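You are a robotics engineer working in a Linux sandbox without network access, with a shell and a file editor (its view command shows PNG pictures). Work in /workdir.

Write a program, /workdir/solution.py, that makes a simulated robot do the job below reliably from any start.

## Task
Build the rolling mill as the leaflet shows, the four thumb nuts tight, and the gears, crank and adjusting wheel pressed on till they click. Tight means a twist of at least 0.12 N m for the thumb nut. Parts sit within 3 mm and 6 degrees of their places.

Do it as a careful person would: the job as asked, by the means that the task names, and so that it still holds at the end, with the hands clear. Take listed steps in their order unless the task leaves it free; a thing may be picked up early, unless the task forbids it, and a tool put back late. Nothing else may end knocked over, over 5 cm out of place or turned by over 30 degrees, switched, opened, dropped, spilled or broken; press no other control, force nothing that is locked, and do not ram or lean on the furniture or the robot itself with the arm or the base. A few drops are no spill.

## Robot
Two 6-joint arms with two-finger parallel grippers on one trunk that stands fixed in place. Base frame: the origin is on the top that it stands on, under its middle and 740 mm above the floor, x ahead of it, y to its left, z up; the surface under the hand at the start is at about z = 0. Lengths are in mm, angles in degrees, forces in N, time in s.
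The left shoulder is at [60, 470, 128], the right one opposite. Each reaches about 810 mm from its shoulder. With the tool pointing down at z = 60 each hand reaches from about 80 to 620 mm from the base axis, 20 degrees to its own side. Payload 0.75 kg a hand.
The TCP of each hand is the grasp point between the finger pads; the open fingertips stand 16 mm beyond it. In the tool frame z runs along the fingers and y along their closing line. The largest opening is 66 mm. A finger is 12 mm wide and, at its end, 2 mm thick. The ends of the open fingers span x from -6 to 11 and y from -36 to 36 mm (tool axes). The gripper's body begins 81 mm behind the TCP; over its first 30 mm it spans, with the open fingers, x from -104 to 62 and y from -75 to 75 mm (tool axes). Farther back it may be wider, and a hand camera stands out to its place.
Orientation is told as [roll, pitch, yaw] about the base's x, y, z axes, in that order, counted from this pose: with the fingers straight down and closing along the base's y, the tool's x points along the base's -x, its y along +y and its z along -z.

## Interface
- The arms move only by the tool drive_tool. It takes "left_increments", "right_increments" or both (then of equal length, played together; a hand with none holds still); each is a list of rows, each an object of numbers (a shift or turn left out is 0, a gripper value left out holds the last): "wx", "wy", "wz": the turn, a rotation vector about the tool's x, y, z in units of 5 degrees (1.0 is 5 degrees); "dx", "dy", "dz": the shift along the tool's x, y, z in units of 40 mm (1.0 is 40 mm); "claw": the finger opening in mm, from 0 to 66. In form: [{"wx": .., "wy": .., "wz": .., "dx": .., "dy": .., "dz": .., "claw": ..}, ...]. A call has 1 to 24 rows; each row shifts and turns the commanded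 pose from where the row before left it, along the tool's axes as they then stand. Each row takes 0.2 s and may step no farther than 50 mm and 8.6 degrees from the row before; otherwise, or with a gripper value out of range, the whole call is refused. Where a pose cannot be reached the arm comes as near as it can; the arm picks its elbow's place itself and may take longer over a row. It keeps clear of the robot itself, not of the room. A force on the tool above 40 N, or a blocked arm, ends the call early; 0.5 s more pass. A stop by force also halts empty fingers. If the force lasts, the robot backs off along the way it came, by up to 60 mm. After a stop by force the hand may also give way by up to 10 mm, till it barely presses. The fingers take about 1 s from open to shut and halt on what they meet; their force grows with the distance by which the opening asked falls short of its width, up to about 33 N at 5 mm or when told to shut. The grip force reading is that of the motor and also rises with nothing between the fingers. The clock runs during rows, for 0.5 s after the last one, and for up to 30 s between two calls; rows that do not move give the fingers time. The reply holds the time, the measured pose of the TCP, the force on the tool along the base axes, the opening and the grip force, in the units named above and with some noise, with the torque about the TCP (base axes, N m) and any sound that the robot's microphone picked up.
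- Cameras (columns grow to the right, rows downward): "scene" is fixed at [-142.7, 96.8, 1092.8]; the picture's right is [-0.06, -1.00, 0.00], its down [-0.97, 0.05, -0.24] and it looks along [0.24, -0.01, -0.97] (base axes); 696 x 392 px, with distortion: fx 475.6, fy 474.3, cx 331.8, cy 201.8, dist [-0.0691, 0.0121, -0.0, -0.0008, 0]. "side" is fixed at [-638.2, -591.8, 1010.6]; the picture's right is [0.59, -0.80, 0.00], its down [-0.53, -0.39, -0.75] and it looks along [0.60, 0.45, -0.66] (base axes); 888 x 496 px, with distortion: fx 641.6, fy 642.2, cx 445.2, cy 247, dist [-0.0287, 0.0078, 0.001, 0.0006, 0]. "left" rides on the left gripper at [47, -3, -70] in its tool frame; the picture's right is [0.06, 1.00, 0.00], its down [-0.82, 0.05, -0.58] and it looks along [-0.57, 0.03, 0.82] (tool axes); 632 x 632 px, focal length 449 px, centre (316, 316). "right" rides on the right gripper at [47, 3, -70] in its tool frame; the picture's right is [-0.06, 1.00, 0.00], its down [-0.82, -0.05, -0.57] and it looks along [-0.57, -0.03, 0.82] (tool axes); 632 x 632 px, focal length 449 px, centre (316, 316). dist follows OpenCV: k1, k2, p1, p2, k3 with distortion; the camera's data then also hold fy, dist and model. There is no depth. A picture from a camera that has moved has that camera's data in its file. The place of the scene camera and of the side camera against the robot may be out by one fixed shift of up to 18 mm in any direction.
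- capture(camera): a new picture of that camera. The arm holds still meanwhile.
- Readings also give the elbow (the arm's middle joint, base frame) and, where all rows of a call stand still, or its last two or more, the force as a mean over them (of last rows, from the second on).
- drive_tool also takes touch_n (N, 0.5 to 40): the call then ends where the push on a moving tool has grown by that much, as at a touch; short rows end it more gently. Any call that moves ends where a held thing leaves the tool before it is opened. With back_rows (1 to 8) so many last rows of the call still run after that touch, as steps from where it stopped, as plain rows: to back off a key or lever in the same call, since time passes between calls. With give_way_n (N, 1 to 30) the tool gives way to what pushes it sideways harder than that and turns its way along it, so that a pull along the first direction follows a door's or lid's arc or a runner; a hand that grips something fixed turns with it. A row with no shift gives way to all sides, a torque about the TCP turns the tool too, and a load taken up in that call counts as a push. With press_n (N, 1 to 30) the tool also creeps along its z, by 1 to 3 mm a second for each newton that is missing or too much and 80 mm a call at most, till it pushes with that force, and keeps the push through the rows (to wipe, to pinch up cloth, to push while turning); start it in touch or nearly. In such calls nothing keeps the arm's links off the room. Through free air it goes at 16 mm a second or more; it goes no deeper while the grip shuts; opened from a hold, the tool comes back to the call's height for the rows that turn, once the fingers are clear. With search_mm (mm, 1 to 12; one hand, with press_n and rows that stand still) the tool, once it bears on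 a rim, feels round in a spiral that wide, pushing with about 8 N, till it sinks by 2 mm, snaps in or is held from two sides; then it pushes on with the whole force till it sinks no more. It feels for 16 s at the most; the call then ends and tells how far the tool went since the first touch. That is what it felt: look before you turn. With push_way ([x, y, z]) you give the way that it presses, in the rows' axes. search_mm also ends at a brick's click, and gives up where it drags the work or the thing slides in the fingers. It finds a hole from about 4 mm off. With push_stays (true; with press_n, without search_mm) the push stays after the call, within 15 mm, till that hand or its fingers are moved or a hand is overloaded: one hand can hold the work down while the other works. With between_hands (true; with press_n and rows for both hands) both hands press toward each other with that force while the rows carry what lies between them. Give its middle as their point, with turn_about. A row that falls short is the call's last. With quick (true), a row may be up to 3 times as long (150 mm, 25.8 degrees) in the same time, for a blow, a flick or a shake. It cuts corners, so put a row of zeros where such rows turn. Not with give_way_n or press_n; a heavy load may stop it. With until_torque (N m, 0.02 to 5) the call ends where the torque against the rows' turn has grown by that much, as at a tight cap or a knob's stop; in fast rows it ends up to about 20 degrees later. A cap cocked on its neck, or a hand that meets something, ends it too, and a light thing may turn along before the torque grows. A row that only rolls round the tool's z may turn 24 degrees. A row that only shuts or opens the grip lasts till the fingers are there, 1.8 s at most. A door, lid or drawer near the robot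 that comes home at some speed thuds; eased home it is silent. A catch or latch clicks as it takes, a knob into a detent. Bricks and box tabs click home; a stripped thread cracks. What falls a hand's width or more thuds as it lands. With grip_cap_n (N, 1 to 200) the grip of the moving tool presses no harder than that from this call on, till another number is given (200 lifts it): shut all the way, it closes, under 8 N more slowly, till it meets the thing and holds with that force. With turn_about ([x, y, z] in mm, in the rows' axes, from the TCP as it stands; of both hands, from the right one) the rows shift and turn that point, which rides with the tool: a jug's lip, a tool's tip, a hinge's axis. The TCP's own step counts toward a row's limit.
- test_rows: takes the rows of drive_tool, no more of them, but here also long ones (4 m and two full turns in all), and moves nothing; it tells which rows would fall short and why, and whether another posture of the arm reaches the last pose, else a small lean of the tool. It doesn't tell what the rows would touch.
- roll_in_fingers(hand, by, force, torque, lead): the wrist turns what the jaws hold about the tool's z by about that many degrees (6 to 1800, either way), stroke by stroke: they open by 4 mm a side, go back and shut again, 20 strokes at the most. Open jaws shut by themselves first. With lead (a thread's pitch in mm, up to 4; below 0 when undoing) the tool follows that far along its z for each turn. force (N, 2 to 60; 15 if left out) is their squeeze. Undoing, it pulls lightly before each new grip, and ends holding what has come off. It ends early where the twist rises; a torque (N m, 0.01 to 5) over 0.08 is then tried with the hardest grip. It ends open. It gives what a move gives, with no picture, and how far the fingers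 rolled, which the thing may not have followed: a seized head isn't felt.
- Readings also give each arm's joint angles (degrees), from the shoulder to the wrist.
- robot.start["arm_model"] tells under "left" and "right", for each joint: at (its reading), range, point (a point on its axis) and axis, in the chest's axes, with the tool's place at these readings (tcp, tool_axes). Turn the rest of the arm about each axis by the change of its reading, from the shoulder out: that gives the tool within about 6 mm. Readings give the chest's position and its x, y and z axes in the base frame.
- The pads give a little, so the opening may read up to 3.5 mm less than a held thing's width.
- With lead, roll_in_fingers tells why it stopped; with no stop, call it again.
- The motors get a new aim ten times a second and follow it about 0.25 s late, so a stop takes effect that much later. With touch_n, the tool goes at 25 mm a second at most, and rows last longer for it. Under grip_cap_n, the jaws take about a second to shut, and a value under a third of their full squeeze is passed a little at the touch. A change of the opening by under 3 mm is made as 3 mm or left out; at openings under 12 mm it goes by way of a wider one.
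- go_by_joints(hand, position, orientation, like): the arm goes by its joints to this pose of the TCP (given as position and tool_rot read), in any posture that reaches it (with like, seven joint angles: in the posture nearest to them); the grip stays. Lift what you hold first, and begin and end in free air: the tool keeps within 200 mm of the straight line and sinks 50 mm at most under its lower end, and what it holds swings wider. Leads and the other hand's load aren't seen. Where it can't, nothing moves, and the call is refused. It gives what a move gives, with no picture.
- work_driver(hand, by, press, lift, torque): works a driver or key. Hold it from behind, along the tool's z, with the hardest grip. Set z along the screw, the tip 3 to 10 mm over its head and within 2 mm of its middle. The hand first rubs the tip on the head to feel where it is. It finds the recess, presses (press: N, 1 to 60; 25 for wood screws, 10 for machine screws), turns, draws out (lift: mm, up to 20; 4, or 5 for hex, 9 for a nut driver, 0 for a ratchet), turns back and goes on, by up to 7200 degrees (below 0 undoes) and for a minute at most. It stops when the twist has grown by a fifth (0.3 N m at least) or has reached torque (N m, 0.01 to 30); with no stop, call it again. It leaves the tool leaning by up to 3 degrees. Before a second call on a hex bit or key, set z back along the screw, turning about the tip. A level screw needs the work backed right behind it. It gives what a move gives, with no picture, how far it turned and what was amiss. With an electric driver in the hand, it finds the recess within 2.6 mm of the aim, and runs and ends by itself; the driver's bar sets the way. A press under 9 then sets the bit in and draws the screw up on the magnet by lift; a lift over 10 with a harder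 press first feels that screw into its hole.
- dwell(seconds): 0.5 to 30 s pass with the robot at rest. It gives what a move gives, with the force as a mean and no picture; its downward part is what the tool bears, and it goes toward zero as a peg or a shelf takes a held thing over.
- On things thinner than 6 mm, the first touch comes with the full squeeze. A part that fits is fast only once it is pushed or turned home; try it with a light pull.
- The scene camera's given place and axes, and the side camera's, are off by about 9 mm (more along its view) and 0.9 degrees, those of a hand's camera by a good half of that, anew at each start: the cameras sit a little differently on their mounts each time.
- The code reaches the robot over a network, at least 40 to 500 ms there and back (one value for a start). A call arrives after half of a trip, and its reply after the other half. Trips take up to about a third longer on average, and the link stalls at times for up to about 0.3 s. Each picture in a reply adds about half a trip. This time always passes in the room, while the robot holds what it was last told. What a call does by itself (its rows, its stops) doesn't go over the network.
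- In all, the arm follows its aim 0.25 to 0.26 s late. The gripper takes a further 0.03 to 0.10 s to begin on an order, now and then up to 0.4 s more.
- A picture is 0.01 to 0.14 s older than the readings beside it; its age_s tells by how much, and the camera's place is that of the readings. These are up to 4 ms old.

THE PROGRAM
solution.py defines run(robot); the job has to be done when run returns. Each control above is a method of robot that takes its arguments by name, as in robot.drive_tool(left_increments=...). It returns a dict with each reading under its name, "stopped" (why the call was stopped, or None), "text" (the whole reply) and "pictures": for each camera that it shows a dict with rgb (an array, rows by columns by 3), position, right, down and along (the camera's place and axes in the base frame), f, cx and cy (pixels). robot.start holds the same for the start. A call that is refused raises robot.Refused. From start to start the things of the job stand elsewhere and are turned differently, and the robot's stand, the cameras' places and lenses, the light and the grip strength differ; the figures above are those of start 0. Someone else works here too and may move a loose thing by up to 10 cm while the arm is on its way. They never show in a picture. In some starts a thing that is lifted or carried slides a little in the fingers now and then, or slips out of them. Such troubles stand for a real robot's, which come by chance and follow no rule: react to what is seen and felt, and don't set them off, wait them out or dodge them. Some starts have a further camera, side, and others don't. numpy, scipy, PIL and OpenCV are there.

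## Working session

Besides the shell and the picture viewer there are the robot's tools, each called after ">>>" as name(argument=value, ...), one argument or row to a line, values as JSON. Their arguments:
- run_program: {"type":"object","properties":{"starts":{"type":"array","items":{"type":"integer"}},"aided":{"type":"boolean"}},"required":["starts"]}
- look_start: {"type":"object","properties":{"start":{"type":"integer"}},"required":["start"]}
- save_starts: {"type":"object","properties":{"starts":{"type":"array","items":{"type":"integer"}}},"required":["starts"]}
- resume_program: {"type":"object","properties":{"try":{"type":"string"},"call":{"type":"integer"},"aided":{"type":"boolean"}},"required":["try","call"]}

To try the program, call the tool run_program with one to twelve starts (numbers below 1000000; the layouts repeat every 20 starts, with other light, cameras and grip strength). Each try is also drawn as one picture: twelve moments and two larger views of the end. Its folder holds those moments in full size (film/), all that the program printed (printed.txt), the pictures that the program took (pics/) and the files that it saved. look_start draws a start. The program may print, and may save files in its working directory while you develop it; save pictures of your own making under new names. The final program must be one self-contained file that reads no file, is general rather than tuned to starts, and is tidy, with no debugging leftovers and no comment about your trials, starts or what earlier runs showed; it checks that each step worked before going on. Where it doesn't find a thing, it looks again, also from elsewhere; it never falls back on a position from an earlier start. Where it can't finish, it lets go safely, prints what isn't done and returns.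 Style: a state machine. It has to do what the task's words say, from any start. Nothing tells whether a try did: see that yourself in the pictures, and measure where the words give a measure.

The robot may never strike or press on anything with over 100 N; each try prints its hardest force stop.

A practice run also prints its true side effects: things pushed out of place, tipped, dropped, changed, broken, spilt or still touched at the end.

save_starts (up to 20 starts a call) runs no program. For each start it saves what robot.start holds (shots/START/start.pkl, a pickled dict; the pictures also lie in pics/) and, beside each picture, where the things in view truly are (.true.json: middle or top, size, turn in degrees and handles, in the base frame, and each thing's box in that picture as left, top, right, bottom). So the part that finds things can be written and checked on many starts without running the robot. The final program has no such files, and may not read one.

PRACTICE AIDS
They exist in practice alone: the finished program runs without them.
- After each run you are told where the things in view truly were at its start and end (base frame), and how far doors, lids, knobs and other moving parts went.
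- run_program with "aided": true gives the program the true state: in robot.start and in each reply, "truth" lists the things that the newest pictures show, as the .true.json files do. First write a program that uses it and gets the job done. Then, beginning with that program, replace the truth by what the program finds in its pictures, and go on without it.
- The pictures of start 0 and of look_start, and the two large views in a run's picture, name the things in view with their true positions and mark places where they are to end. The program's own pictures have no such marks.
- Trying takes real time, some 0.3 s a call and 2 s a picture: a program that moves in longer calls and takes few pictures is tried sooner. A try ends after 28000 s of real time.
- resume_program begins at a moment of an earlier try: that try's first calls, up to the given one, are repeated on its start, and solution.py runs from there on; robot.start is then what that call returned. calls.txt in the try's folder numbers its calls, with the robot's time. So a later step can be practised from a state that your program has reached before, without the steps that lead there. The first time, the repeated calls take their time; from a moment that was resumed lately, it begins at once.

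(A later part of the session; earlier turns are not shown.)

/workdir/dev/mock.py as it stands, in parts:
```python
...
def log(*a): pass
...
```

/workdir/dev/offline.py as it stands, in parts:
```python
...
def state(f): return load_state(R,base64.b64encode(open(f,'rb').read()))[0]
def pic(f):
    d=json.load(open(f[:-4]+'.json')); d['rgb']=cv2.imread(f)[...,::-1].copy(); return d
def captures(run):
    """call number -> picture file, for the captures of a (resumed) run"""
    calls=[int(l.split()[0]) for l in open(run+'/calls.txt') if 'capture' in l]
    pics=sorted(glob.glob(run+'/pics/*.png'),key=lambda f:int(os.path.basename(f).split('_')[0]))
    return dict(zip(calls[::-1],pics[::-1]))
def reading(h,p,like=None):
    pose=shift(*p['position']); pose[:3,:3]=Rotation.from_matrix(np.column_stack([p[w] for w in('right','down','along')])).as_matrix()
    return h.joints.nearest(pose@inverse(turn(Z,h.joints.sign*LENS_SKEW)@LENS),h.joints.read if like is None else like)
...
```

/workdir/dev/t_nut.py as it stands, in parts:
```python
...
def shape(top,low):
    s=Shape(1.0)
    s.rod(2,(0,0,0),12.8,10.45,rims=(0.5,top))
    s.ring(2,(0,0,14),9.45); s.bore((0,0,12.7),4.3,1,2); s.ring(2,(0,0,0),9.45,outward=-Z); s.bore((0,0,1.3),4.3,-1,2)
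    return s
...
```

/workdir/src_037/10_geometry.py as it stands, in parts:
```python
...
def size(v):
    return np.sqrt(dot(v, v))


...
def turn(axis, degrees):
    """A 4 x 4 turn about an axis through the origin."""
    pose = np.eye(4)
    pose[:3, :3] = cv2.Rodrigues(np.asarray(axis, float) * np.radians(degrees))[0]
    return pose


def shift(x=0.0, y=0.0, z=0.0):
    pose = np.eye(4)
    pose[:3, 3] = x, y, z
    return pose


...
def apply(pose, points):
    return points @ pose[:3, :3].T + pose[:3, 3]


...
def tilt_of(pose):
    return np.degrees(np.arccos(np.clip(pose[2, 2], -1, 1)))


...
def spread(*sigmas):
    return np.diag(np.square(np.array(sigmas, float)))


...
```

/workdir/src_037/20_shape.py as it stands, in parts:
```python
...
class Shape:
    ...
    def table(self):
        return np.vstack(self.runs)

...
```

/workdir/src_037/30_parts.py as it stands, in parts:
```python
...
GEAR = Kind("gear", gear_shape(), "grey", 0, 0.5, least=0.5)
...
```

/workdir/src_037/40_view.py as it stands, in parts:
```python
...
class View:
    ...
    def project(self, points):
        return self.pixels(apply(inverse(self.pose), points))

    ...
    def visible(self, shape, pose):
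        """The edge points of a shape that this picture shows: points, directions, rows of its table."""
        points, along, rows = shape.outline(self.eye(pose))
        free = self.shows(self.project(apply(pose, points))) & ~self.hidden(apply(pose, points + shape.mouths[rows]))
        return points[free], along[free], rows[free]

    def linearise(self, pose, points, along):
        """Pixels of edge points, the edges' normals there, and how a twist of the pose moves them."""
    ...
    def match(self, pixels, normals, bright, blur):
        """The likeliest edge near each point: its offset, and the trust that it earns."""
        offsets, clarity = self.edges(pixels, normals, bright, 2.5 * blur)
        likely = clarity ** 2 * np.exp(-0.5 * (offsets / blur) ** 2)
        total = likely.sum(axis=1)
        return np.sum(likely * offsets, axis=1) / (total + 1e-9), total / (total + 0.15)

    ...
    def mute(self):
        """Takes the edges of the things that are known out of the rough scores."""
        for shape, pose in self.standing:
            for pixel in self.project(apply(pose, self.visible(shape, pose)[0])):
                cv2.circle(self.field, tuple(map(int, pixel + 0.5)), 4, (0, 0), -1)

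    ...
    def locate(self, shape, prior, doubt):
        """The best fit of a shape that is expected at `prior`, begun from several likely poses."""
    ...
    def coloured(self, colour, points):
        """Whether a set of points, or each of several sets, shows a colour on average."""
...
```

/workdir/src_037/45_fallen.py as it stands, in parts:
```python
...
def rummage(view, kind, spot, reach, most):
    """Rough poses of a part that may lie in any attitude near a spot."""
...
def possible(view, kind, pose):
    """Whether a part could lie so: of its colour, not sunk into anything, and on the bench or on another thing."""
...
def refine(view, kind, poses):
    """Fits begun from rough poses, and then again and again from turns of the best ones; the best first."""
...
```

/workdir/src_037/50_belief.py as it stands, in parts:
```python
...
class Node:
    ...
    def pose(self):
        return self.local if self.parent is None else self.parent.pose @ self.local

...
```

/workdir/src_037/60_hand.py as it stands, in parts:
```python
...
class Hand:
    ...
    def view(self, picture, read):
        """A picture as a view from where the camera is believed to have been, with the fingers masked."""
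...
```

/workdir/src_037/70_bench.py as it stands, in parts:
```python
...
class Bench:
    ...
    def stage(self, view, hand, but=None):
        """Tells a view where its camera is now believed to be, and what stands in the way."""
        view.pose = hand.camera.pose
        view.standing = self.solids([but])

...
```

```bash
cd /workdir && sed -n '/choose crank/,/choose adjusting/p' runs/037_start108/log.txt | grep -v "sight" | cut -c1-170 | head -120; for s in 115 118; do grep -B9 -A3 "SETBACK grasp thumb" runs/037_start$s/log.txt | cut -c1-170; done
```

```text
[1200 4378] == choose crank  off seat [ 0.05 -0.14 -2.29  0.31  0.64  0.  ]
[1200 4378] == reach crank 
[1202 4385]    travel r [  78.36 -167.77   95.65] off [ 4.11 -1.39  1.22 -0.08  1.22  0.6 ] q [ 89.   6. 112.  -5.  75.  -4.]
[1204 4388]    grip 35.1 -> 34.9 0.0 
[1206 4390]    creep r 1 off [ 0.6  1.6  0.3 -0.2  0.2 -0.1]
[1211 4396]    creep r 4 off [-1.  -0.  -0.4 -0.1 -0.4  0.1]
[1211 4396] == grasp crank 
[1212 4397]    grip 0 -> 20.2 30.8 
[1214 4401] == carry crank inhand [-0.31 -0.04 -0.83 -0.    0.24  0.24]
[1216 4413]    travel r [ 160.8  -114.13   76.19] off [-4.07 -1.68  1.47  0.38 -1.04  0.3 ] q [ 64.  10. 155. -28. -67.   6.]
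[1216 4413] == align crank inhand [-0.31 -0.04 -0.83 -0.    0.24  0.24]
[1219 4418]    creep r 2 off [ 1.1 -1.2  1.2 -0.  -0.2 -0.3]
[1224 4428]    creep r 4 off [-0.3  0.3  0.1  0.1 -0.1 -0. ]
[1224 4428] == insert crank inhand [-1.11  0.    0.17  0.41  1.31 -0.46] off seat [-0.28  0.28 17.83  0.12 -0.14 -0.02]
[1225 4430]      feed lag [-0.5  0.4 -0.   0.3  0.1 -0.1] dq [-0.2  0.1 -0.1 -0.5 -0.   0.1] F [0.1, -4.3, 1.2]
[1226 4432]      feed lag [-0.4 -0.2  0.2  0.3  0.1 -0. ] dq [-0.3  0.1 -0.1 -0.7  0.   0.2] F [0.2, -4.4, 2.2]
[1227 4439]      feed lag [-1.1 -0.3 -0.5  0.2  0.2  0. ] dq [-0.3  0.1 -0.  -0.6 -0.   0.1] F [-1.4, -4.5, 2.0]
[1228 4445]      feed lag [-1.  -0.2 -0.8  0.2  0.3  0. ] dq [-0.3 -0.   0.  -0.6  0.2  0.2] F [-0.5, -4.0, 3.2]
[1229 4452]      feed lag [-0.9 -0.1 -0.7  0.1  0.3  0. ] dq [-0.2 -0.1  0.  -0.3  0.3  0.1] F [-1.1, -4.1, 2.6]
[1230 4462]      feed lag [-0.8 -0.1  0.5  0.1  0.3 -0. ] dq [-0.1  0.  -0.2 -0.2  0.4  0.1] F [-0.5, -9.3, 5.8]
[1231 4470]      feed lag [-0.3  0.1  2.6  0.1  0.2 -0.2] dq [ 0.2  0.1 -0.5  0.   0.6 -0. ] F [-2.5, -15.7, 7.3]
[1231 4470] == gauge crank inhand [-1.11  0.    0.17  0.41  1.31 -0.46] off seat [-0.31  0.05  1.11  0.12  0.18 -0.17]
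[1232 4474] == press crank inhand [-1.44  0.02  0.19  0.14  2.02 -0.95] off seat [-0.16 -0.1   1.68 -0.24 -0.73  0.16]
[1233 4492]    bear 2 F [ -1.6 -11.6   3.9] [-0.5  -0.53  0.29 -0.05  0.09 -0.23]
[1234 4503]    bear 4 F [ -1.8 -15.2   4.7] [-0.45 -0.41  0.23 -0.04  0.29 -0.3 ]
[1235 4514]    bear 6 F [ -3.2 -17.3   2.8] [-0.32 -0.32 -0.03  0.06  0.19 -0.3 ]
[1236 4525]    bear 8 F [ -2.8 -17.6   1.1] [-0.32 -0.01 -0.42  0.16  0.19 -0.34]
[1237 4538]    bear 10 F [ -2.7 -18.1   0.5] [-0.25 -0.01 -0.93  0.27  0.29 -0.43]
[1238 4550]    bear 12 F [ -3.1 -19.    3. ] [-0.37  0.19 -2.67  0.67  0.4  -0.58]
[1239 4562]    bear 14 F [ -3.1 -18.1  -2.5] [-1.15  0.23 -5.28  0.55  0.38 -0.39]
[1240 4574]    bear 0 F [-0.3 -8.2  1.7] [-0.98 -0.04 -5.79  0.78  0.6  -0.65]
[1240 4574] SETBACK press crank Setback('the crank does not click')
[1240 4574] == recover crank inhand [-1.44  0.02  0.19  0.14  2.02 -0.95]
[1241 4584] == carry crank inhand [-1.44  0.02  0.19  0.14  2.02 -0.95]
[1243 4587]    travel r [ 160.82 -115.29   75.28] off [-3.05  0.91 -0.11 -0.34 -0.64  0.15] q [ 64.  13. 156. -29. -71.   7.]
[1243 4587] == align crank inhand [-1.44  0.02  0.19  0.14  2.02 -0.95]
[1247 4595]    creep r 3 off [ 1.   1.4  0.7  0.3 -0.2 -0.2]
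[1252 4603]    creep r 4 off [ 0.4  1.4  0.1  0.1 -0.2  0.2]
[1256 4610]    creep r 2 off [ 1.5  0.7 -0.1  0.1 -0.2 -0.1]
[1261 4618]    creep r 4 off [ 0.1  0.1 -0.5  0.  -0.   0.1]
[1261 4618] == insert crank inhand [ -2.47   1.66  -5.73   3.8    9.35 -10.46] off seat [ 0.12  0.1  17.23  0.02 -0.01  0.06]
[1262 4619]      feed lag [-0.4  0.2 -0.  -0.2 -0.   0. ] dq [ 0.2  0.1  0.1  0.4 -0.2 -0.1] F [-0.3, -3.0, 2.2]
[1263 4620]      feed lag [-0.4 -0.1  0.3 -0.2 -0.1 -0.1] dq [ 0.2  0.2 -0.   0.4 -0.2 -0.2] F [-0.5, -2.5, 1.0]
[1264 4624]      feed lag [-1.2  0.1  0.2 -0.3  0.  -0. ] dq [ 0.3  0.3  0.   0.6 -0.2 -0.2] F [-0.8, -3.2, 1.7]
[1265 4630]      feed lag [-0.5 -0.1 -0.2 -0.4  0.  -0. ] dq [ 0.3  0.   0.1  0.6 -0.1 -0.2] F [-0.5, -2.5, 1.5]
[1266 4635]      feed lag [-0.7 -0.1 -0.2 -0.3 -0.1 -0.2] dq [ 0.2  0.2  0.1  0.5 -0.3 -0.4] F [-0.9, -2.2, 1.5]
[1267 4641]      feed lag [-0.5 -0.   0.8 -0.3 -0.1 -0.2] dq [ 0.3  0.2 -0.1  0.6 -0.1 -0.3] F [-0.1, -5.3, 3.2]
[1268 4652]      feed lag [-0.3  0.1  2.8 -0.2 -0.1 -0.4] dq [ 0.5  0.3 -0.5  0.8  0.1 -0.4] F [-1.6, -12.4, 3.7]
[1268 4652] == gauge crank inhand [ -2.47   1.66  -5.73   3.8    9.35 -10.46] off seat [-0.27  0.06  1.25 -0.25 -0.12 -0.37]
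[1269 4656] == press crank inhand [ -2.59   1.73  -5.83   3.91   9.58 -11.17] off seat [-0.47  0.2   2.09 -0.27 -0.43  0.36]
[1270 4677]    bear 2 F [-1.9 -8.1  3. ] [-0.46 -0.28  0.99 -0.19 -0.16  0.21]
[1271 4687]    bear 4 F [ -2.8 -15.7   5. ] [-0.39 -0.22  0.94 -0.14 -0.02 -0.32]
[1272 4699]    bear 6 F [ -3.  -15.6   2.4] [-0.38  0.12  0.69  0.16 -0.02 -0.43]
[1273 4710]    bear 8 F [ -5.4 -20.7   2.7] [-0.27  0.13  0.62  0.25 -0.07 -0.43]
[1274 4721]    bear 10 F [ -4.1 -23.    4. ] [-0.28  0.21  0.21  0.25 -0.05 -0.43]
[1275 4732]    bear 12 F [ -4.4 -20.6   2.8] [-0.31  0.18 -0.96  0.35 -0.06 -0.44]
[1276 4742]    bear 14 F [ -5.  -21.    0.9] [-0.54  0.24 -2.34  0.45 -0.04 -0.36]
[1277 4753]    bear 16 F [ -6.  -27.1   2.6] [-0.6   0.46 -4.63  0.55 -0.06 -0.39]
[1278 4765]    bear 0 F [-0.8 -3.3  1.4] [-0.61  0.1  -4.66  0.37 -0.09 -0.68]
[1278 4765] SETBACK press crank Setback('the crank does not click')
[1278 4765] == recover crank inhand [ -2.59   1.73  -5.83   3.91   9.58 -11.17]
[1279 4778] == set_upright crank inhand [ -2.59   1.73  -5.83   3.91   9.58 -11.17]
[1279 4781] == put_down crank inhand [0. 0. 0. 0. 0. 0.]
[1283 4807]    travel r [ 409.71 -426.66   58.36] off [ 1.15 -1.48 -0.72  0.22  0.3   0.33] q [  9.   6. 118.  -5.  50.   8.]
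[1285 4810]    creep r 2 off [-0.5 -0.5 -0.2 -0.   0.3  0.2]
[1286 4811]      feed lag [ 2.3 -0.8 -1.3 -0.  -0.7 -0. ] dq [-0.1 -0.2 -0.   0.  -0.4 -0.2] F [-1.8, -0.9, 0.5]
[1287 4813]      feed lag [ 1.7 -0.4 -0.8  0.  -0.6 -0.1] dq [-0.1 -0.2  0.1  0.1 -0.4 -0.3] F [-1.1, -1.0, 1.3]
[1288 4815]      feed lag [-0.4 -1.2 -0.1 -0.1 -0.1 -0.3] dq [-0.1 -0.1  0.1 -0.2 -0.1 -0.3] F [0.9, 0.4, 1.4]
[1289 4816]      feed lag [-1.1 -1.1  1.2 -0.1  0.  -0.4] dq [-0.2  0.1  0.2 -0.1 -0.3 -0.4] F [0.4, 0.7, 8.1]
[1290 4817]      feed lag [-1.4 -1.   3.5 -0.1  0.  -0.4] dq [-0.2  0.4  0.4 -0.1 -0.7 -0.4] F [-2.0, 0.5, 11.6]
[1291 4819]      feed lag [-1.7 -0.8  5.9 -0.   0.2 -0.4] dq [-0.2  0.8  0.3 -0.1 -0.9 -0.5] F [-2.9, -0.6, 18.2]
[1292 4820]    bear 0 F [ 1.7 -0.3  7.2] 
[1293 4822]    grip 31.3 -> 31.0 0.1 
[1293 4822]   forget crank [ 408.04 -427.05    7.83]
[1294 4823] == search crank 
[1295 4826]    travel r [ 414.12 -420.52  197.36] off [ 3.46 -2.09  0.54  0.24  0.82  0.73] q [ 16.  13.  83. -16. 100. -33.]
[1296 4835]   examine crank at [ 409. -426.   -1.] tilt 2 head -161
[1297 4843]    travel r [ 376.43 -390.5   109.37] off [ 0.91  1.69 -0.34 -0.49  0.56 -0.06] q [ 21.  -1. 116. -12.  62.  91.]
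[1299 4856]    travel r [ 349.08 -436.29  109.37] off [-0.15  2.24 -1.37  0.18 -0.24  0.19] q [  9. -12. 128.  -4.  54.   2.]
[1301 4868]    travel r [ 386.23 -474.56  109.37] off [ 0.4   0.35  1.53 -0.31 -0.66 -0.28] q [ -4.  -1. 116.   6.  63. -91.]
[1302 4888]    hyp m1013 0.74/607 0.70/679 0.67/757 0.70/730 at [ 409. -426.    4.] tilt 1 head -162
[1302 4888]    hyp m144 0.52/560 0.40/774 0.45/759 0.41/678 at [ 409. -425.    4.] tilt 1 head 179
[1302 4888]    hyp m93 0.50/553 0.41/778 0.43/619 0.38/648 at [ 410. -424.    3.] tilt 3 head -101
[1302 4888]   EXAMINED crank admitted
[1302 4888] == choose crank 
[1302 4895]   PICK crank normal w 21.1 lean 14 cam 0.24 risk 0 awk 203 
[1302 4895] == reach crank 
[1303 4918]    travel r [ 415.79 -425.75   94.1 ] off [ 0.63 -1.79  0.41  0.46  0.32  0.1 ] q [ 8. 15. 99. -3. 78.  6.]
[1305 4922]    grip 30.1 -> 30.1 0.0 
[1307 4924]    creep r 1 off [ 0.1  0.5 -0.2 -0.2 -0.2 -0.1]
[1312 4930]    creep r 4 off [ 0.1  0.   0.2  0.1 -0.1 -0.1]
[1312 4930] == grasp crank 
[1313 4931]    grip 0 -> 19.4 30.8 
[1315 4934] == carry crank inhand [-0.1  -0.14 -0.61 -0.44 -0.16  0.57]
[1318 4962]    travel r [ 162.96 -114.27   76.12] off [-6.19  2.94  1.29 -0.51 -1.38  0.08] q [ 61.  11. 154. -38. -68.  27.]
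[1318 4962] == align crank inhand [-0.1  -0.14 -0.61 -0.44 -0.16  0.57]
[1321 4969]    creep r 2 off [ 1.9  3.8  1.6  1.1 -0.5 -0.2]
[1326 4978]    creep r 4 off [ 1.3  0.6 -0.3 -0.1 -0.2  0.1]
[1330 4990]    creep r 2 off [ 0.6  0.6  0.5  0.2  0.1 -0.2]
[1335 5001]    creep r 4 off [ 0.7  0.2  0.6 -0.1 -0.1  0.1]
[1335 5001] == insert crank inhand [-0.4  -0.17  0.19 -0.53 -1.16  0.39] off seat [ 0.69  0.19 18.27 -0.1  -0.12  0.11]
[1336 5004]      feed lag [-0.1  0.4  0.5 -0.1 -0.1  0.1] dq [ 0.2  0.2 -0.   0.4 -0.2 -0.1] F [-1.4, -2.7, 0.8]
[1337 5012]      feed lag [-0.7 -0.  -0.5 -0.2 -0.1  0. ] dq [ 0.1  0.2  0.2  0.4 -0.4 -0.3] F [-1.5, -3.5, 2.9]
[1338 5018]      feed lag [-0.8  0.1 -0.3 -0.2 -0.   0.1] dq [ 0.1  0.2  0.1  0.4 -0.2 -0.2] F [-0.8, -3.5, 2.2]
[1339 5025]      feed lag [-1.1  0.1 -0.4 -0.2  0.   0.1] dq [ 0.1  0.2  0.1  0.4 -0.2 -0.3] F [-0.9, -5.2, 1.5]
[1340 5033]      feed lag [-0.8  0.3  0.4 -0.2 -0.   0.1] dq [ 0.2  0.2  0.   0.6 -0.2 -0.2] F [-0.5, -3.0, 1.4]
[1341 5041]      feed lag [-0.6  0.2  0.2 -0.   0.1 -0.2] dq [ 0.2  0.  -0.   0.3  0.2 -0.3] F [-1.4, -8.6, 4.0]
[1342 5049]      feed lag [-0.5  0.4  2.6 -0.   0.3 -0.3] dq [ 0.5  0.1 -0.5  0.4  0.8 -0.2] F [-3.1, -14.5, 6.8]
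[1342 5049] == gauge crank inhand [-0.4  -0.17  0.19 -0.53 -1.16  0.39] off seat [-0.51  0.45  1.12 -0.    0.29 -0.31]
[1343 5052] == press crank inhand [-0.42 -0.18 -0.06 -0.64 -0.47  0.46] off seat [-0.24  0.11  2.   -0.34 -0.36 -0.49]
[1344 5075]    bear 2 F [ -1.9 -12.3   5. ] [-0.24 -0.04  1.27  0.15  0.12 -0.43]
[1345 5088]    bear 4 F [ -2.5 -15.9   3.7] [-0.14  0.06  1.27  0.15  0.12 -0.43]
[1346 5100]    bear 6 F [ -2.6 -18.5   4.5] [-0.13  0.09  1.29  0.23  0.15 -0.33]
[1347 5114]   <drive_tool> heard: snap
[1347 5114]    bear 8 F [ -2.2 -20.7   1. ] [-0.77  0.06  0.11  0.35  0.21 -0.39]
[1348 5125]    bear 0 F [-1.7 -8.7  2.6] [-0.81 -0.06 -0.15  0.29  0.35 -0.49]
[1348 5125] == release crank inhand [-0.42 -0.18 -0.06 -0.64 -0.47  0.46] off seat [-0.81 -0.06 -0.15  0.29  0.35 -0.49]
[1349 5130]    grip 31.1 -> 31.3 0.1 
[1350 5131] == check crank 
[1351 5132]    grip 66 -> 66.1 0.0 
[ 643 1913]    travel l [138.77 -17.9  226.58] off [-0.61  2.58  2.77  0.01  0.32 -0.09] q [ 81.  30.  49.  -3. 102.  -3.]
[ 644 1915]    sight l thumb nut True 0.74  782 [-0.07 -0.93  0.61  0.04 -0.08 -0.03] alt 0.74
[ 645 1916]    grip 35 -> 35.0 0.0 
[ 647 1919]    creep l 1 off [ 0.1  0.4  0.5 -0.3  0.   0.1]
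[ 648 1920]    sight l thumb nut True 0.69 1018 [ 0.49  0.27 -0.03  0.35 -0.07 -0.3 ] alt 0.69
[ 652 1925]    creep l 4 off [ 0.1  1.5  1.9 -0.2  0.4 -0.3]
[ 652 1925] == grasp thumb nut 
[ 653 1931]    grip 0 -> 27.5 33.5 
[ 653 1931]   forget thumb nut [140.32 -14.62 137.2 ]
[ 653 1931] SETBACK grasp thumb nut Setback('the thumb nut is not between the fingers')
[ 653 1931] == recover thumb nut 
[ 654 1935]    grip 37.5 -> 37.6 0.0 
[ 655 1936] == search thumb nut 
[ 435 1245]    travel l [186.59  10.02 225.96] off [-2.5  -4.6   7.47  0.63  0.62 -0.3 ] q [ 75.  26.  56.  -3. 101. -43.]
[ 436 1247]    sight l thumb nut True 0.72  738 [-0.75 -0.15 -0.09  0.15 -0.11  0.06] alt 0.72
[ 437 1248]    grip 35 -> 34.7 0.0 
[ 439 1251]    creep l 1 off [ 1.4 -0.2 -0.3 -0.6 -0.   0.2]
[ 440 1252]    sight l thumb nut True 0.66  906 [-0.35  0.1   0.35 -0.22 -0.08  0.03] alt 0.66
[ 444 1256]    creep l 4 off [ 0.3  0.7  2.3  0.   0.2 -0.1]
[ 444 1256] == grasp thumb nut 
[ 445 1262]    grip 0 -> 27.7 33.1 
[ 445 1262]   forget thumb nut [187.41  13.82 136.51]
[ 445 1262] SETBACK grasp thumb nut Setback('the thumb nut is not between the fingers')
[ 445 1262] == recover thumb nut 
[ 446 1266]    grip 37.7 -> 37.4 0.2 
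[ 447 1267] == search thumb nut 
```

```bash
cd /workdir && export OMP_NUM_THREADS=1; cat > /tmp/t4.py <<'E'
exec(open('/workdir/dev/offline.py').read())
flush_view=lambda:None; log=lambda *a:None
run='/workdir/runs/037_start106'; caps=captures(run)
m=state(run+'/s1251_search.bin'); DBG['m']=m; b=m.bench; h=m.hand
for n in (1253,1255,1261):
    p=pic(caps[n]); h.width=43; v=h.view(p,reading(h,p,np.array([20,-4,104,-9,101,-32.]) if n!=1255 else np.array([48,-23,136,-7,69,95.]))); b.stage(v,h)
    T=shift(338,-451,14)@turn(Y,180)
    f=v.locate(GEAR.shape,T,spread(6,6,1,1,1,1)); print(n,f.score,f.seen,f.pose[:3,3],tilt_of(f.pose),possible(v,GEAR,f.pose),v.coloured('grey',apply(f.pose,GEAR.shape.core)))
    P,A,rows=v.visible(GEAR.shape,f.pose); px,nn,_,_=v.linearise(f.pose,P,A); t=v.match(px,nn,GEAR.shape.table[rows,13],.8)[1]; r=GEAR.shape.table[rows,12]
    print({int(k):(int((r==k).sum()),round(float(t[r==k].mean()),2)) for k in np.unique(r)})
    v.mute(); ps=rummage(v,GEAR,np.array([322,-437,10.]),150,60); print([(i,apply(q,GEAR.shape.middle).round(),round(tilt_of(q))) for i,q in enumerate(ps) if size(q[:2,3]-[338,-451])<25])
    fs=refine(v,GEAR,ps); print([(round(f.score,2),round(f.merit),f.pose[:3,3].round(),round(tilt_of(f.pose))) for f in fs[:4]])
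    c=v.project(apply(f.pose,np.array([[0,0,0.]])))[0].astype(int); cv2.imwrite('/tmp/g%d.png'%n,cv2.resize(p['rgb'][max(c[1]-50,0):c[1]+50,max(c[0]-50,0):c[0]+50,::-1],None,fx=5,fy=5,interpolation=cv2.INTER_CUBIC))
E
python3 /tmp/t4.py; cat src/20_shape.py; R=runs/037_start106; ls $R/v1{29,30,31,34}*.jpg | xargs -n1 basename | tr '\n' ' '; python3 dev/mont.py /tmp/b.png 3 0.55 $R/v1296.jpg $R/v1300.jpg $R/v1317.jpg runs/037_start115/v0648.jpg $(ls runs/037_start115/v065[5-9].jpg runs/037_start115/v066*.jpg 2>/dev/null| head -2)
```

```text
1253 0.7639068638137 274.2150182682444 [ 340.56 -450.27   13.73] 179.92987828651025 True True
{4: (32, 0.69), 5: (32, 0.78), 6: (32, 0.76), 7: (32, 0.72), 30: (12, 0.82), 31: (12, 0.86), 32: (12, 0.79), 33: (12, 0.79)}
[(0, array([ 340., -455.,   23.]), 45), (1, array([ 343., -446.,   23.]), 45), (3, array([ 334., -440.,   22.]), 90), (4, array([ 337., -452.,   23.]), 45), (5, array([ 349., -443.,   22.]), 90), (6, array([ 349., -443.,   22.]), 90), (7, array([ 328., -449.,   22.]), 90), (8, array([ 337., -461.,   22.]), 90), (10, array([ 334., -440.,   22.]), 90), (11, array([ 325., -449.,   22.]), 90), (12, array([ 352., -446.,   22.]), 90), (13, array([ 340., -461.,   22.]), 90), (14, array([ 325., -455.,   22.]), 90), (15, array([ 343., -461.,   22.]), 90), (16, array([ 337., -431.,   22.]), 90), (17, array([ 352., -437.,   22.]), 90), (30, array([ 325., -452.,   22.]), 90), (31, array([ 352., -458.,   22.]), 90), (45, array([ 313., -455.,   22.]), 90)]
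[(np.float64(0.5), 97, array([ 245., -354.,   27.]), 105), (np.float64(0.51), 58, array([ 253., -353.,   13.]), 91), (np.float64(0.51), 55, array([ 253., -354.,   15.]), 91), (np.float64(0.5), 53, array([ 253., -353.,   14.]), 92)]
1255 0.630586152183939 258.047179373894 [ 339.67 -447.9    13.48] 179.93001980800906 True True
{4: (32, 0.86), 5: (32, 0.81), 6: (32, 0.47), 7: (32, 0.85), 14: (22, 0.19), 15: (1, 0.0), 18: (21, 0.16), 19: (1, 0.0), 30: (12, 0.85), 31: (12, 0.75), 32: (12, 0.57), 33: (12, 0.77)}
[(32, array([ 331., -437.,   17.]), 135), (34, array([ 325., -428.,   22.]), 90), (41, array([ 328., -440.,   17.]), 135), (42, array([ 334., -428.,   22.]), 90), (43, array([ 349., -449.,   17.]), 135), (55, array([ 334., -449.,   23.]), 45), (56, array([ 346., -461.,   23.]), 45), (59, array([ 316., -431.,   17.]), 135)]
[(np.float64(0.51), 47, array([ 400., -411.,   24.]), 142), (np.float64(0.5), 46, array([ 400., -411.,   24.]), 143), (np.float64(0.48), 44, array([ 404., -422.,   21.]), 143), (np.float64(0.5), 44, array([ 402., -413.,   23.]), 143)]
1261 0.6331213828059212 297.7349362126621 [ 340.99 -449.78   13.78] 179.7408707683615 True True
{4: (32, 0.54), 5: (32, 0.62), 6: (32, 0.4), 7: (32, 0.59), 30: (12, 0.86), 31: (12, 0.85), 32: (12, 0.82), 33: (12, 0.78)}
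[(22, array([ 340., -446.,   23.]), 45), (23, array([ 331., -455.,   22.]), 90), (25, array([ 337., -449.,   23.]), 45), (34, array([ 334., -449.,   23.]), 45), (41, array([ 346., -437.,   22.]), 90), (42, array([ 328., -437.,   22.]), 90), (45, array([ 337., -452.,   17.]), 135), (46, array([ 334., -434.,   17.]), 135), (49, array([ 349., -443.,   22.]), 90), (53, array([ 331., -434.,   22.]), 90), (55, array([ 325., -437.,   22.]), 90), (57, array([ 325., -431.,   22.]), 90)]
[(np.float64(0.67), 75, array([ 341., -450.,   12.]), 124), (np.float64(0.67), 72, array([ 341., -450.,   13.]), 124), (np.float64(0.66), 72, array([ 341., -450.,   12.]), 125), (np.float64(0.66), 71, array([ 341., -450.,   12.]), 125)]
# ---------------------------------------------------------------- shapes

class Shape:
    """A thing as the camera finds it: points along its edges, and solids that hide what lies behind."""

    def __init__(self, spacing=1.5):
        self.spacing = spacing
        self.runs = []
        self.boxes = []
        self.rods = []

    def count(self, length):
        return max(2, int(length / self.spacing))

    def add(self, points, along, outward=(0, 0, 0), radius=0.0, side=0, weight=1.0, bright=0):
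        """`bright` is 1 where the edge's left, seen from outside, is the brighter side, and -1 for its right."""
        n = len(points)
        self.runs.append(np.column_stack([
            points, np.broadcast_to(along, (n, 3)), np.broadcast_to(outward, (n, 3)),
            np.tile([radius, side, weight, len(self.runs), bright], (n, 1))]))

    def line(self, a, b, **kind):
        a, b = np.array(a, float), np.array(b, float)
        n = self.count(np.linalg.norm(b - a))
        self.add(a + np.outer((np.arange(n) + 0.5) / n, b - a), unit(b - a), **kind)

    def loop(self, corners, **kind):
        for a, b in zip(corners, corners[1:] + corners[:1]):
            self.line(a, b, **kind)

    def ring(self, axis, centre, radius, arc=(0, 360), **kind):
        u, v = np.eye(3)[(axis + 1) % 3], np.eye(3)[(axis + 2) % 3]
        pieces = max(1, round((arc[1] - arc[0]) / 90))
        ends = np.radians(np.linspace(*arc, pieces + 1))
        for first, last in zip(ends, ends[1:]):
            n = self.count(1.3 * radius * (last - first)) + 1
            angle = (first + (last - first) * (np.arange(n) + 0.5) / n)[:, None]
            self.add(centre + radius * (np.cos(angle) * u + np.sin(angle) * v),
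                     np.cos(angle) * v - np.sin(angle) * u, **kind)

    def bore(self, centre, radius, face, weight):
        """The dark mouth of a hole along z, in the upper (1) or the lower (-1) face."""
        self.ring(2, centre, radius, outward=face * Z, bright=-face, weight=weight)

    def solid(self, low, high, inset=0.3):
        self.boxes.append((np.array(low, float) + inset, np.array(high, float) - inset))

    def box(self, low, high, rounding=0.0, foot=0.5, weight=1.0):
        """A block with its twelve edges; `foot` weighs those that it stands on."""
        self.solid(low, high, 0.3 + 0.35 * rounding)
        core = np.array([np.add(low, rounding), np.subtract(high, rounding)])
        for axis, first, second in itertools.product(range(3), (0, 1), (0, 1)):
            ends, outward = core.copy(), np.zeros(3)
            for other, end in (((axis + 1) % 3, first), ((axis + 2) % 3, second)):
                ends[:, other] = core[end, other]
                outward[other] = 2 * end - 1
            share = foot if outward[2] < 0 else 1.0
            if share:
                self.line(*ends, outward=unit(outward), radius=rounding, weight=weight * share)

    def rod(self, axis, start, length, radius, rims=(1.0, 1.0), weight=1.0):
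        """A cylinder with its two flanks and, as `rims` weighs them, its two rims."""
        start = np.array(start, float)
        end = start + length * np.eye(3)[axis]
        self.rods.append((axis, start, length, radius))
        for side in (-1, 1) if weight else ():
            self.line(start, end, radius=radius, side=side, weight=weight)
        for centre, share in zip((start, end), rims):
            if share:
                self.ring(axis, centre, radius, weight=share)

    def table(self):
        return np.vstack(self.runs)

    def core(self):
        """A few points spread through the thing's body."""
        edges = self.table[::len(self.table) // 60, :3]
        points = np.vstack([edges.mean(axis=0) + share * (edges - edges.mean(axis=0)) for share in (0.8, 0.45)])
        points = points[self.distance(points) < 0]
        return points[::len(points) // 20]

    def mouths(self):
        """The way from each edge point of a hole out to the surface."""
        return np.abs(self.table[:, 13:14]) * self.table[:, 6:9]

    def middle(self):
        return self.table[:, :3].mean(axis=0)

    def radius(self):
        return np.max(size(self.table[:, :3] - self.middle) + self.table[:, 9]) + 2

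    def lowest(self, pose):
        """The height of the thing's lowest point."""
        points, along, radius = self.table[:, 0:3], self.table[:, 3:6], self.table[:, 9]
        return np.min(apply(pose, points)[:, 2] - radius * size(cross(along, pose[2, :3])))

    def grounded(self, pose):
        """A pose turned as this one, but with the thing lying on the origin."""
        return shift(*-apply(pose, self.middle)[:2], -self.lowest(pose)) @ pose

    def outline(self, eye):
        """The edge points that `eye` could see: points, directions, and their rows of the table."""
        points, along, outward = self.table[:, 0:3], self.table[:, 3:6], self.table[:, 6:9]
        radius, side = self.table[:, 9:10], self.table[:, 10:11]
        sight = eye - points
        sight -= along * dot(sight, along)[:, None]
        sine = np.minimum(radius / np.maximum(size(sight)[:, None], 1e-6), 1)
        sight = unit(sight)
        across = cross(along, sight)
        lean = dot(across, outward)[:, None]
        across = across * np.where(side, side, np.sign(lean)) * np.sqrt(1 - sine ** 2) + sight * sine
        grazed = (side != 0) | (np.abs(lean) > 0.707)
        points = points + radius * np.where(grazed, across, outward)
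        rows = np.flatnonzero(grazed[:, 0] | (dot(sight, outward) >= 0))
        rows = rows[~self.hides(points[rows] + self.mouths[rows], eye)]
        return points[rows], along[rows], rows

    def hides(self, points, eye):
        """Which of the points this thing's solids keep from `eye`."""
        first = 0.5 / size(eye - points)
        points, way = points.T.copy(), (eye - points + 1e-7).T.copy()
        hidden = np.zeros(len(first), bool)
        for low, high in self.boxes:
            a, b = (low[:, None] - points) / way, (high[:, None] - points) / way
            hidden |= np.maximum(np.minimum(a, b).max(0), first) < np.minimum(np.maximum(a, b).min(0), 1)
        for axis, start, length, radius in self.rods:
            u, v = (axis + 1) % 3, (axis + 2) % 3
            du, dv, square = points[u] - start[u], points[v] - start[v], way[u] ** 2 + way[v] ** 2
            middle = -(du * way[u] + dv * way[v]) / square
            half = np.sqrt(np.maximum(middle ** 2 - (du ** 2 + dv ** 2 - (radius - 0.25) ** 2) / square, 0))
            a = (start[axis] + 0.25 - points[axis]) / way[axis]
            b = a + (length - 0.5) / way[axis]
            hidden |= (np.maximum(np.maximum(middle - half, np.minimum(a, b)), first)
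                       < np.minimum(np.minimum(middle + half, np.maximum(a, b)), 1))
        return hidden

    def distance(self, points):
        """How far the points lie from this thing's solids."""
        points = np.moveaxis(points, -1, 0).copy()
        gaps = [[np.maximum(a - p, p - b) for p, a, b in zip(points, low, high)] for low, high in self.boxes]
        for axis, start, length, radius in self.rods:
            along, u, v = (points[(axis + k) % 3] - start[(axis + k) % 3] for k in range(3))
            gaps.append([np.abs(along - length / 2) - length / 2, np.sqrt(u * u + v * v) - radius])
        return np.min([np.sqrt(np.sum(np.maximum(gap, 0) ** 2, axis=0)) + np.minimum(np.max(gap, axis=0), 0) for gap in gaps], axis=0)
v1291.jpg v1294.jpg v1296.jpg v1298.jpg v1300.jpg v1302.jpg v1306.jpg v1313.jpg v1315.jpg v1317.jpg v1340.jpg v1342.jpg v1344.jpg v1346.jpg v1348.jpg 
```

View /tmp/b.png

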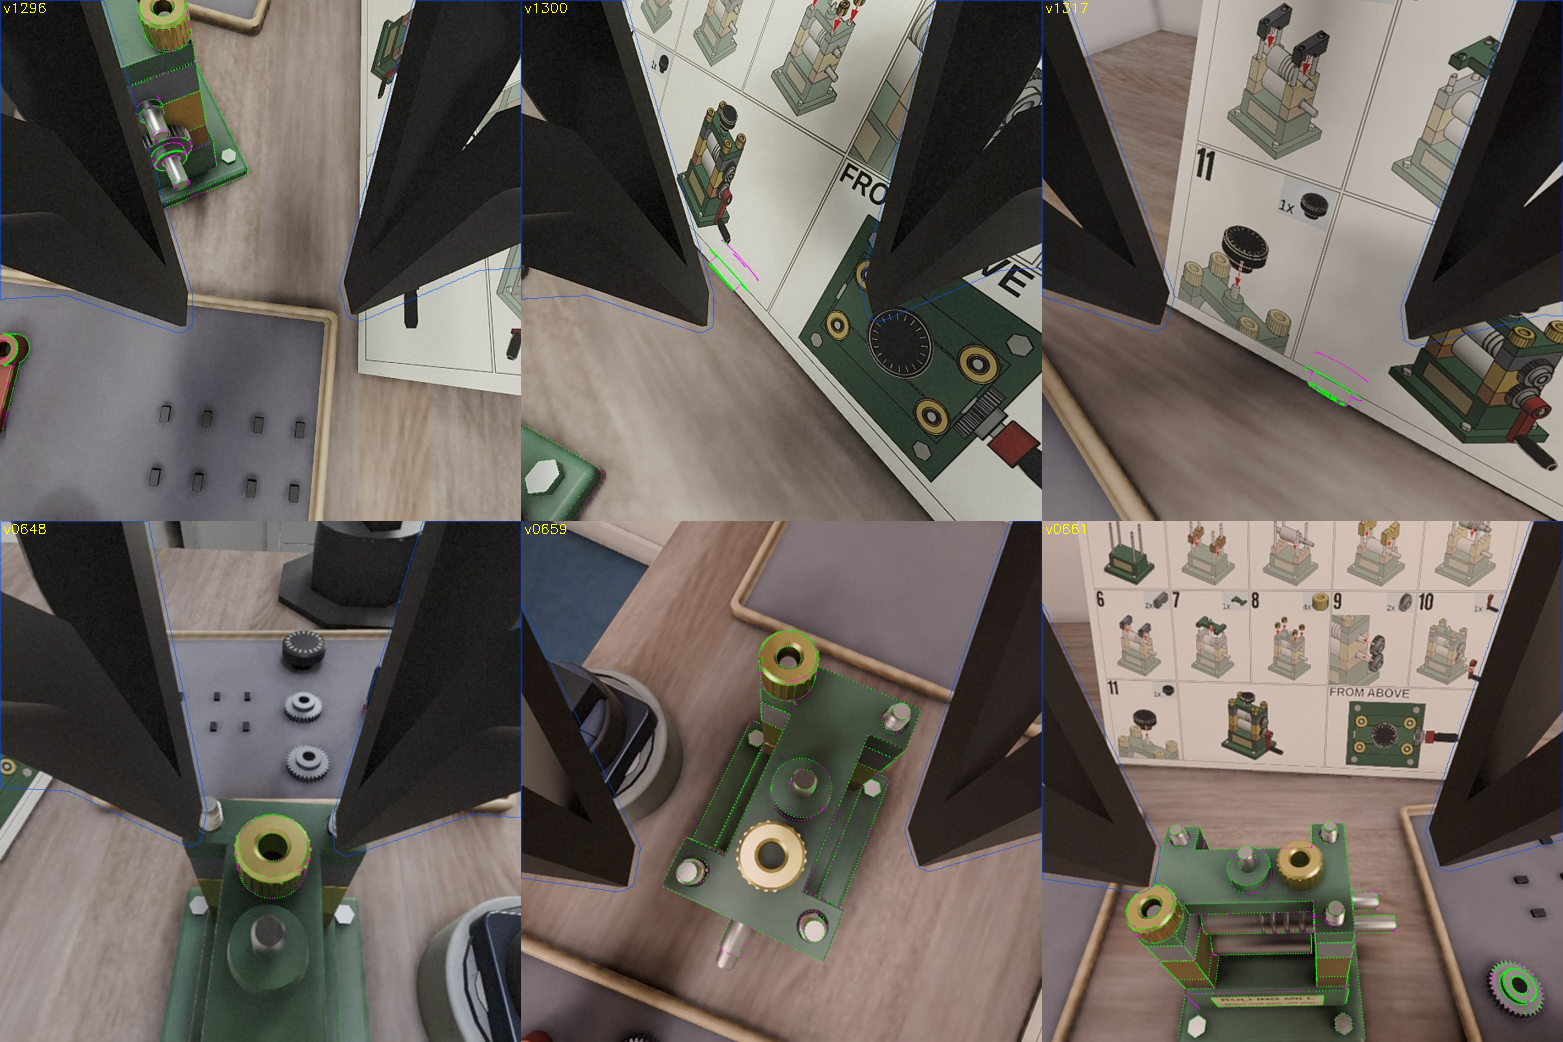

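```bash
cd /workdir; cat dev/x_drop2.py dev/x_skip.py dev/t_flip.py; python3 - <<'E'
import glob,re,numpy as np
zs=[]
for f in sorted(glob.glob('/workdir/runs/03[57]_start*/log.txt')):
    L=open(f).read().splitlines()
    for i,l in enumerate(L):
        if '== grasp thumb' in l and 'creep l' in L[i-1]: zs.append((float(L[i-1].split('[')[2].replace(']','').split()[2]),L[i+1].split('->')[1].split()[0]))
print(sorted(zs))
E
python3 dev/inserts.py 037 gear,crank,wheel -b | cut -c1-200
```

```text
exec_drop=None
def let_fall(m,rng):
    """dev only: carry as usual, but open the fingers on the way"""
    bench,hand=m.bench,m.hand
    m.seat=m.best_seat(hand,inverse(m.part.local))[1]
    goal=bench.roomiest(hand,[m.before_seat(m.step.reach+s) for s in (28,22,16,11,6)])
    path=bench.route(hand,goal); k=int(min(rng.integers(3,8),len(path)-3)); rows=[]
    for posture in path[:k+3]: rows+=hand.rows_to(posture)
    rows[min(k,len(rows)-2)]['claw']=min(hand.width+12,66); hand.send(rows); log('LET FALL',m.part.kind.name,'row',k,'at',m.part.pose[:3,3])
class Reached(BaseException): pass
def prep(m):
    rng=np.random.default_rng(SEED+int(m.robot.start['pictures']['scene']['rgb'].sum()))
    m.survey(); m.search(); steps=leaflet(); steps[9]=handover('right')
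    def carry(m): raise Reached
    Assembly.carry=carry
    for i in sorted(list(rng.choice(LEFT,NL,replace=False))+list(rng.choice(RIGHT,NR,replace=False)),key=lambda i:steps[i].side):
        m.steps=[steps[i]]; m.setbacks=0; m.tried=[]; t0=time.time()
        if time.time()-T0>LIMIT: break
        try:
            m.choose(); m.reach(); home=m.origin
            with contextlib.suppress(Setback): m.grasp(); let_fall(m,rng)
            m.setbacks=1; m.hand.width=66 if m.hand.width>m.grip.width+2.5 else 0
            DBG['halt']=lambda m: time.time()-t0>PER
            try: m.run(m.recover); log('RESULT failed',steps[i].kind.name,'%.0fs'%(time.time()-t0)); print('failed',steps[i].kind.name); break
            except Reached:
                log('RESULT held',m.part.kind.name,'fallen',m.part.fallen,'picks',len(m.tried),'setbacks',m.setbacks,'%.0fs'%(time.time()-t0),versus(m.part.kind,m.part.pose))
                if m.part.fallen: m.origin=shift(*home[:3,3])@turn(Z,heading(home)); m.part.fallen=False
                if m.part.kind.period<180 or m.part.kind.period==180:
                    m.origin=min([m.origin@s for s in alike(m.part.kind)],key=lambda o:m.awkwardness(m.hand,[o@inverse(m.part.local)],m.hand.width))
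                m.put_down()
        except (Setback,m.robot.Refused) as e:
            log('skip',e); h=m.hand; h.rest(); h.grip(66); h.held=None; h.glide(raised(h.tool.pose,40))
        if any(map(m.bench.missing,STOCK)): log('still missing',[k.name for k in STOCK if m.bench.missing(k)]); break
    m.steps=[]; DBG['halt']=None; return m.finish
def run(robot): dev_run(robot,lambda r: machine(r,prep))
def run(robot):
    def prep(m):
        m.steps=m.steps[:1]+[s for s in m.steps[1:] if s.kind is not NUT]
        m.seat=m.step.seat@turn(Z,heading(m.seat))
        DBG['halt']=lambda m: m.setbacks>=2
    dev_run(robot,lambda r: machine(r,prep))
import sys
src=open('/workdir/dev/mock.py').read().rsplit("if __name__",1)[0]; exec(src)
for n in map(int,sys.argv[1:]):
  for first in (9,11):
    r=Robot(n); M=r.m=Assembly(r); b=M.bench; NOTES=[]; M.state='park'
    for k,T in layout(n): b.things.append(Thing(b.belief,k)); b.things[-1].local=T
    b.frame=[t for t in b.things if t.kind is FRAME][0]
    for h in b.hands.values(): b.park(h)
    M.steps=M.steps[first:]; M.hand=h=b.hands[M.step.side]
    p=b.loose(NUT)[0]
    for q in b.loose(NUT)[1:]: b.things.remove(q)
    M.part=p; h.held=p; M.grip=Grip(HOLDS[NUT].grips()[0],21); p.attach(h.tool,inverse(M.grip.pose),BETWEEN_VIEWS); M.origin=np.eye(4)
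    M.carry(); M.turn_over()
    for k in range(4):
        t0=time.time(); M.set_upright(); T=M.origin@inverse(p.local)
        print(n,h.side,'place',M.origin[:3,3],'tilt %.0f'%tilt_of(M.origin),'lean %.0f'%(180-tilt_of(T)),'q',h.posture(T),'%.1fs'%(time.time()-t0))
        h.held=None; p.attach(None,shift(*M.origin[:2,3])@toppled(NUT,M.origin),BETWEEN_VIEWS); print('   lies tilt %.0f'%tilt_of(p.pose))
        M.part,M.grip=M.best_pick(h); print('   pick righting',M.grip.righting,'w',M.grip.width,'lean %.0f'%(180-tilt_of(p.pose@M.grip.pose)))
        M.tried.append(p.pose@M.grip.pose)
        if not M.grip.righting: break
        h.held=p; p.attach(h.tool,inverse(M.grip.pose),BETWEEN_VIEWS)
[(-3.4, '18.5'), (-3.4, '18.6'), (-3.4, '19.7'), (-3.0, '18.5'), (-2.5, '18.3'), (-2.5, '19.2'), (-2.5, '19.7'), (-2.4, '19.7'), (-2.3, '19.9'), (-2.2, '18.5'), (-2.2, '18.6'), (-2.1, '18.2'), (-2.1, '18.6'), (-2.1, '19.9'), (-1.4, '18.6'), (-1.2, '18.5'), (-1.1, '19.7'), (-0.8, '18.7'), (-0.8, '19.0'), (-0.7, '18.4'), (-0.7, '19.2'), (-0.6, '19.8'), (-0.5, '18.5'), (-0.5, '19.7'), (-0.4, '18.5'), (-0.3, '18.6'), (-0.2, '18.5'), (-0.2, '18.6'), (-0.1, '19.2'), (-0.0, '19.4'), (0.0, '19.6'), (-0.0, '19.7'), (0.1, '19.5'), (0.2, '18.4'), (0.3, '18.6'), (0.4, '19.8'), (0.5, '19.7'), (0.7, '18.4'), (0.8, '19.0'), (0.9, '18.3'), (1.1, '18.3'), (1.2, '19.2'), (1.5, '18.3'), (1.5, '18.5'), (1.5, '18.6'), (1.5, '19.7'), (1.5, '27.5'), (1.8, '18.9'), (1.9, '27.5'), (2.2, '19.5'), (2.3, '27.7'), (2.4, '19.6')]
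10 1317 crank off  0.4  0.6 18.0 p1 | lag xy 1.2,-0.0 1.0,0.4 1.3,0.6 z 0 3 5 F14 | gauge p1 z14.9 wriggle z14.7 gauge z2.7 press z2.9 SNAP release z1.9 
10 1124 gear off -0.2  0.7 31.0 p-1 | lag xy 0.1,-0.2 0.3,0.6 0.3,1.1 z 1 3 4 F5 | gauge p-1 z27.2 wriggle z26.9 gauge z0.1 shift_grip press z1.1 SNAP release z0.1 
10 1034 gear off  0.4  0.3 32.7 p0 | lag xy 0.5,-0.3 -0.0,0.3 -0.3,0.8 z -0 0 3 F13 | gauge p0 z27.5 wriggle z27.2 gauge z2.5 shift_grip press z1.0 SNAP release z-0.1 
10 1224 crank off -0.3  0.3 17.8 p1 | lag xy -0.5,0.4 -0.4,-0.2 -1.1,-0.3 z 0 -0 -1 -1 0 3 F17 | gauge p1 z1.1 press z1.7 SET:crank does not click') 
10 1261 crank off  0.1  0.1 17.2 p9 | lag xy -0.4,0.2 -0.4,-0.1 -1.2,0.1 z 0 0 -0 -0 1 3 F13 | gauge p9 z1.2 press z2.1 SET:crank does not click') 
11 1271 crank off -1.0  0.0 17.6 p0 | lag xy 0.5,1.0 0.2,1.6 -0.7,1.4 z 0 1 -0 0 2 4 F21 | gauge p0 z5.5 wriggle z6.5 gauge z2.3 press z2.7 SNAP release z1.0 
11 1178 crank off -0.3 -0.4 17.9 p-3 | lag xy 1.2,0.1 1.1,0.2 z -0 2 F13 | gauge p-3 z14.9 wriggle z15.1 gauge z2.8 press z2.9 SNAP release z0.4 
```

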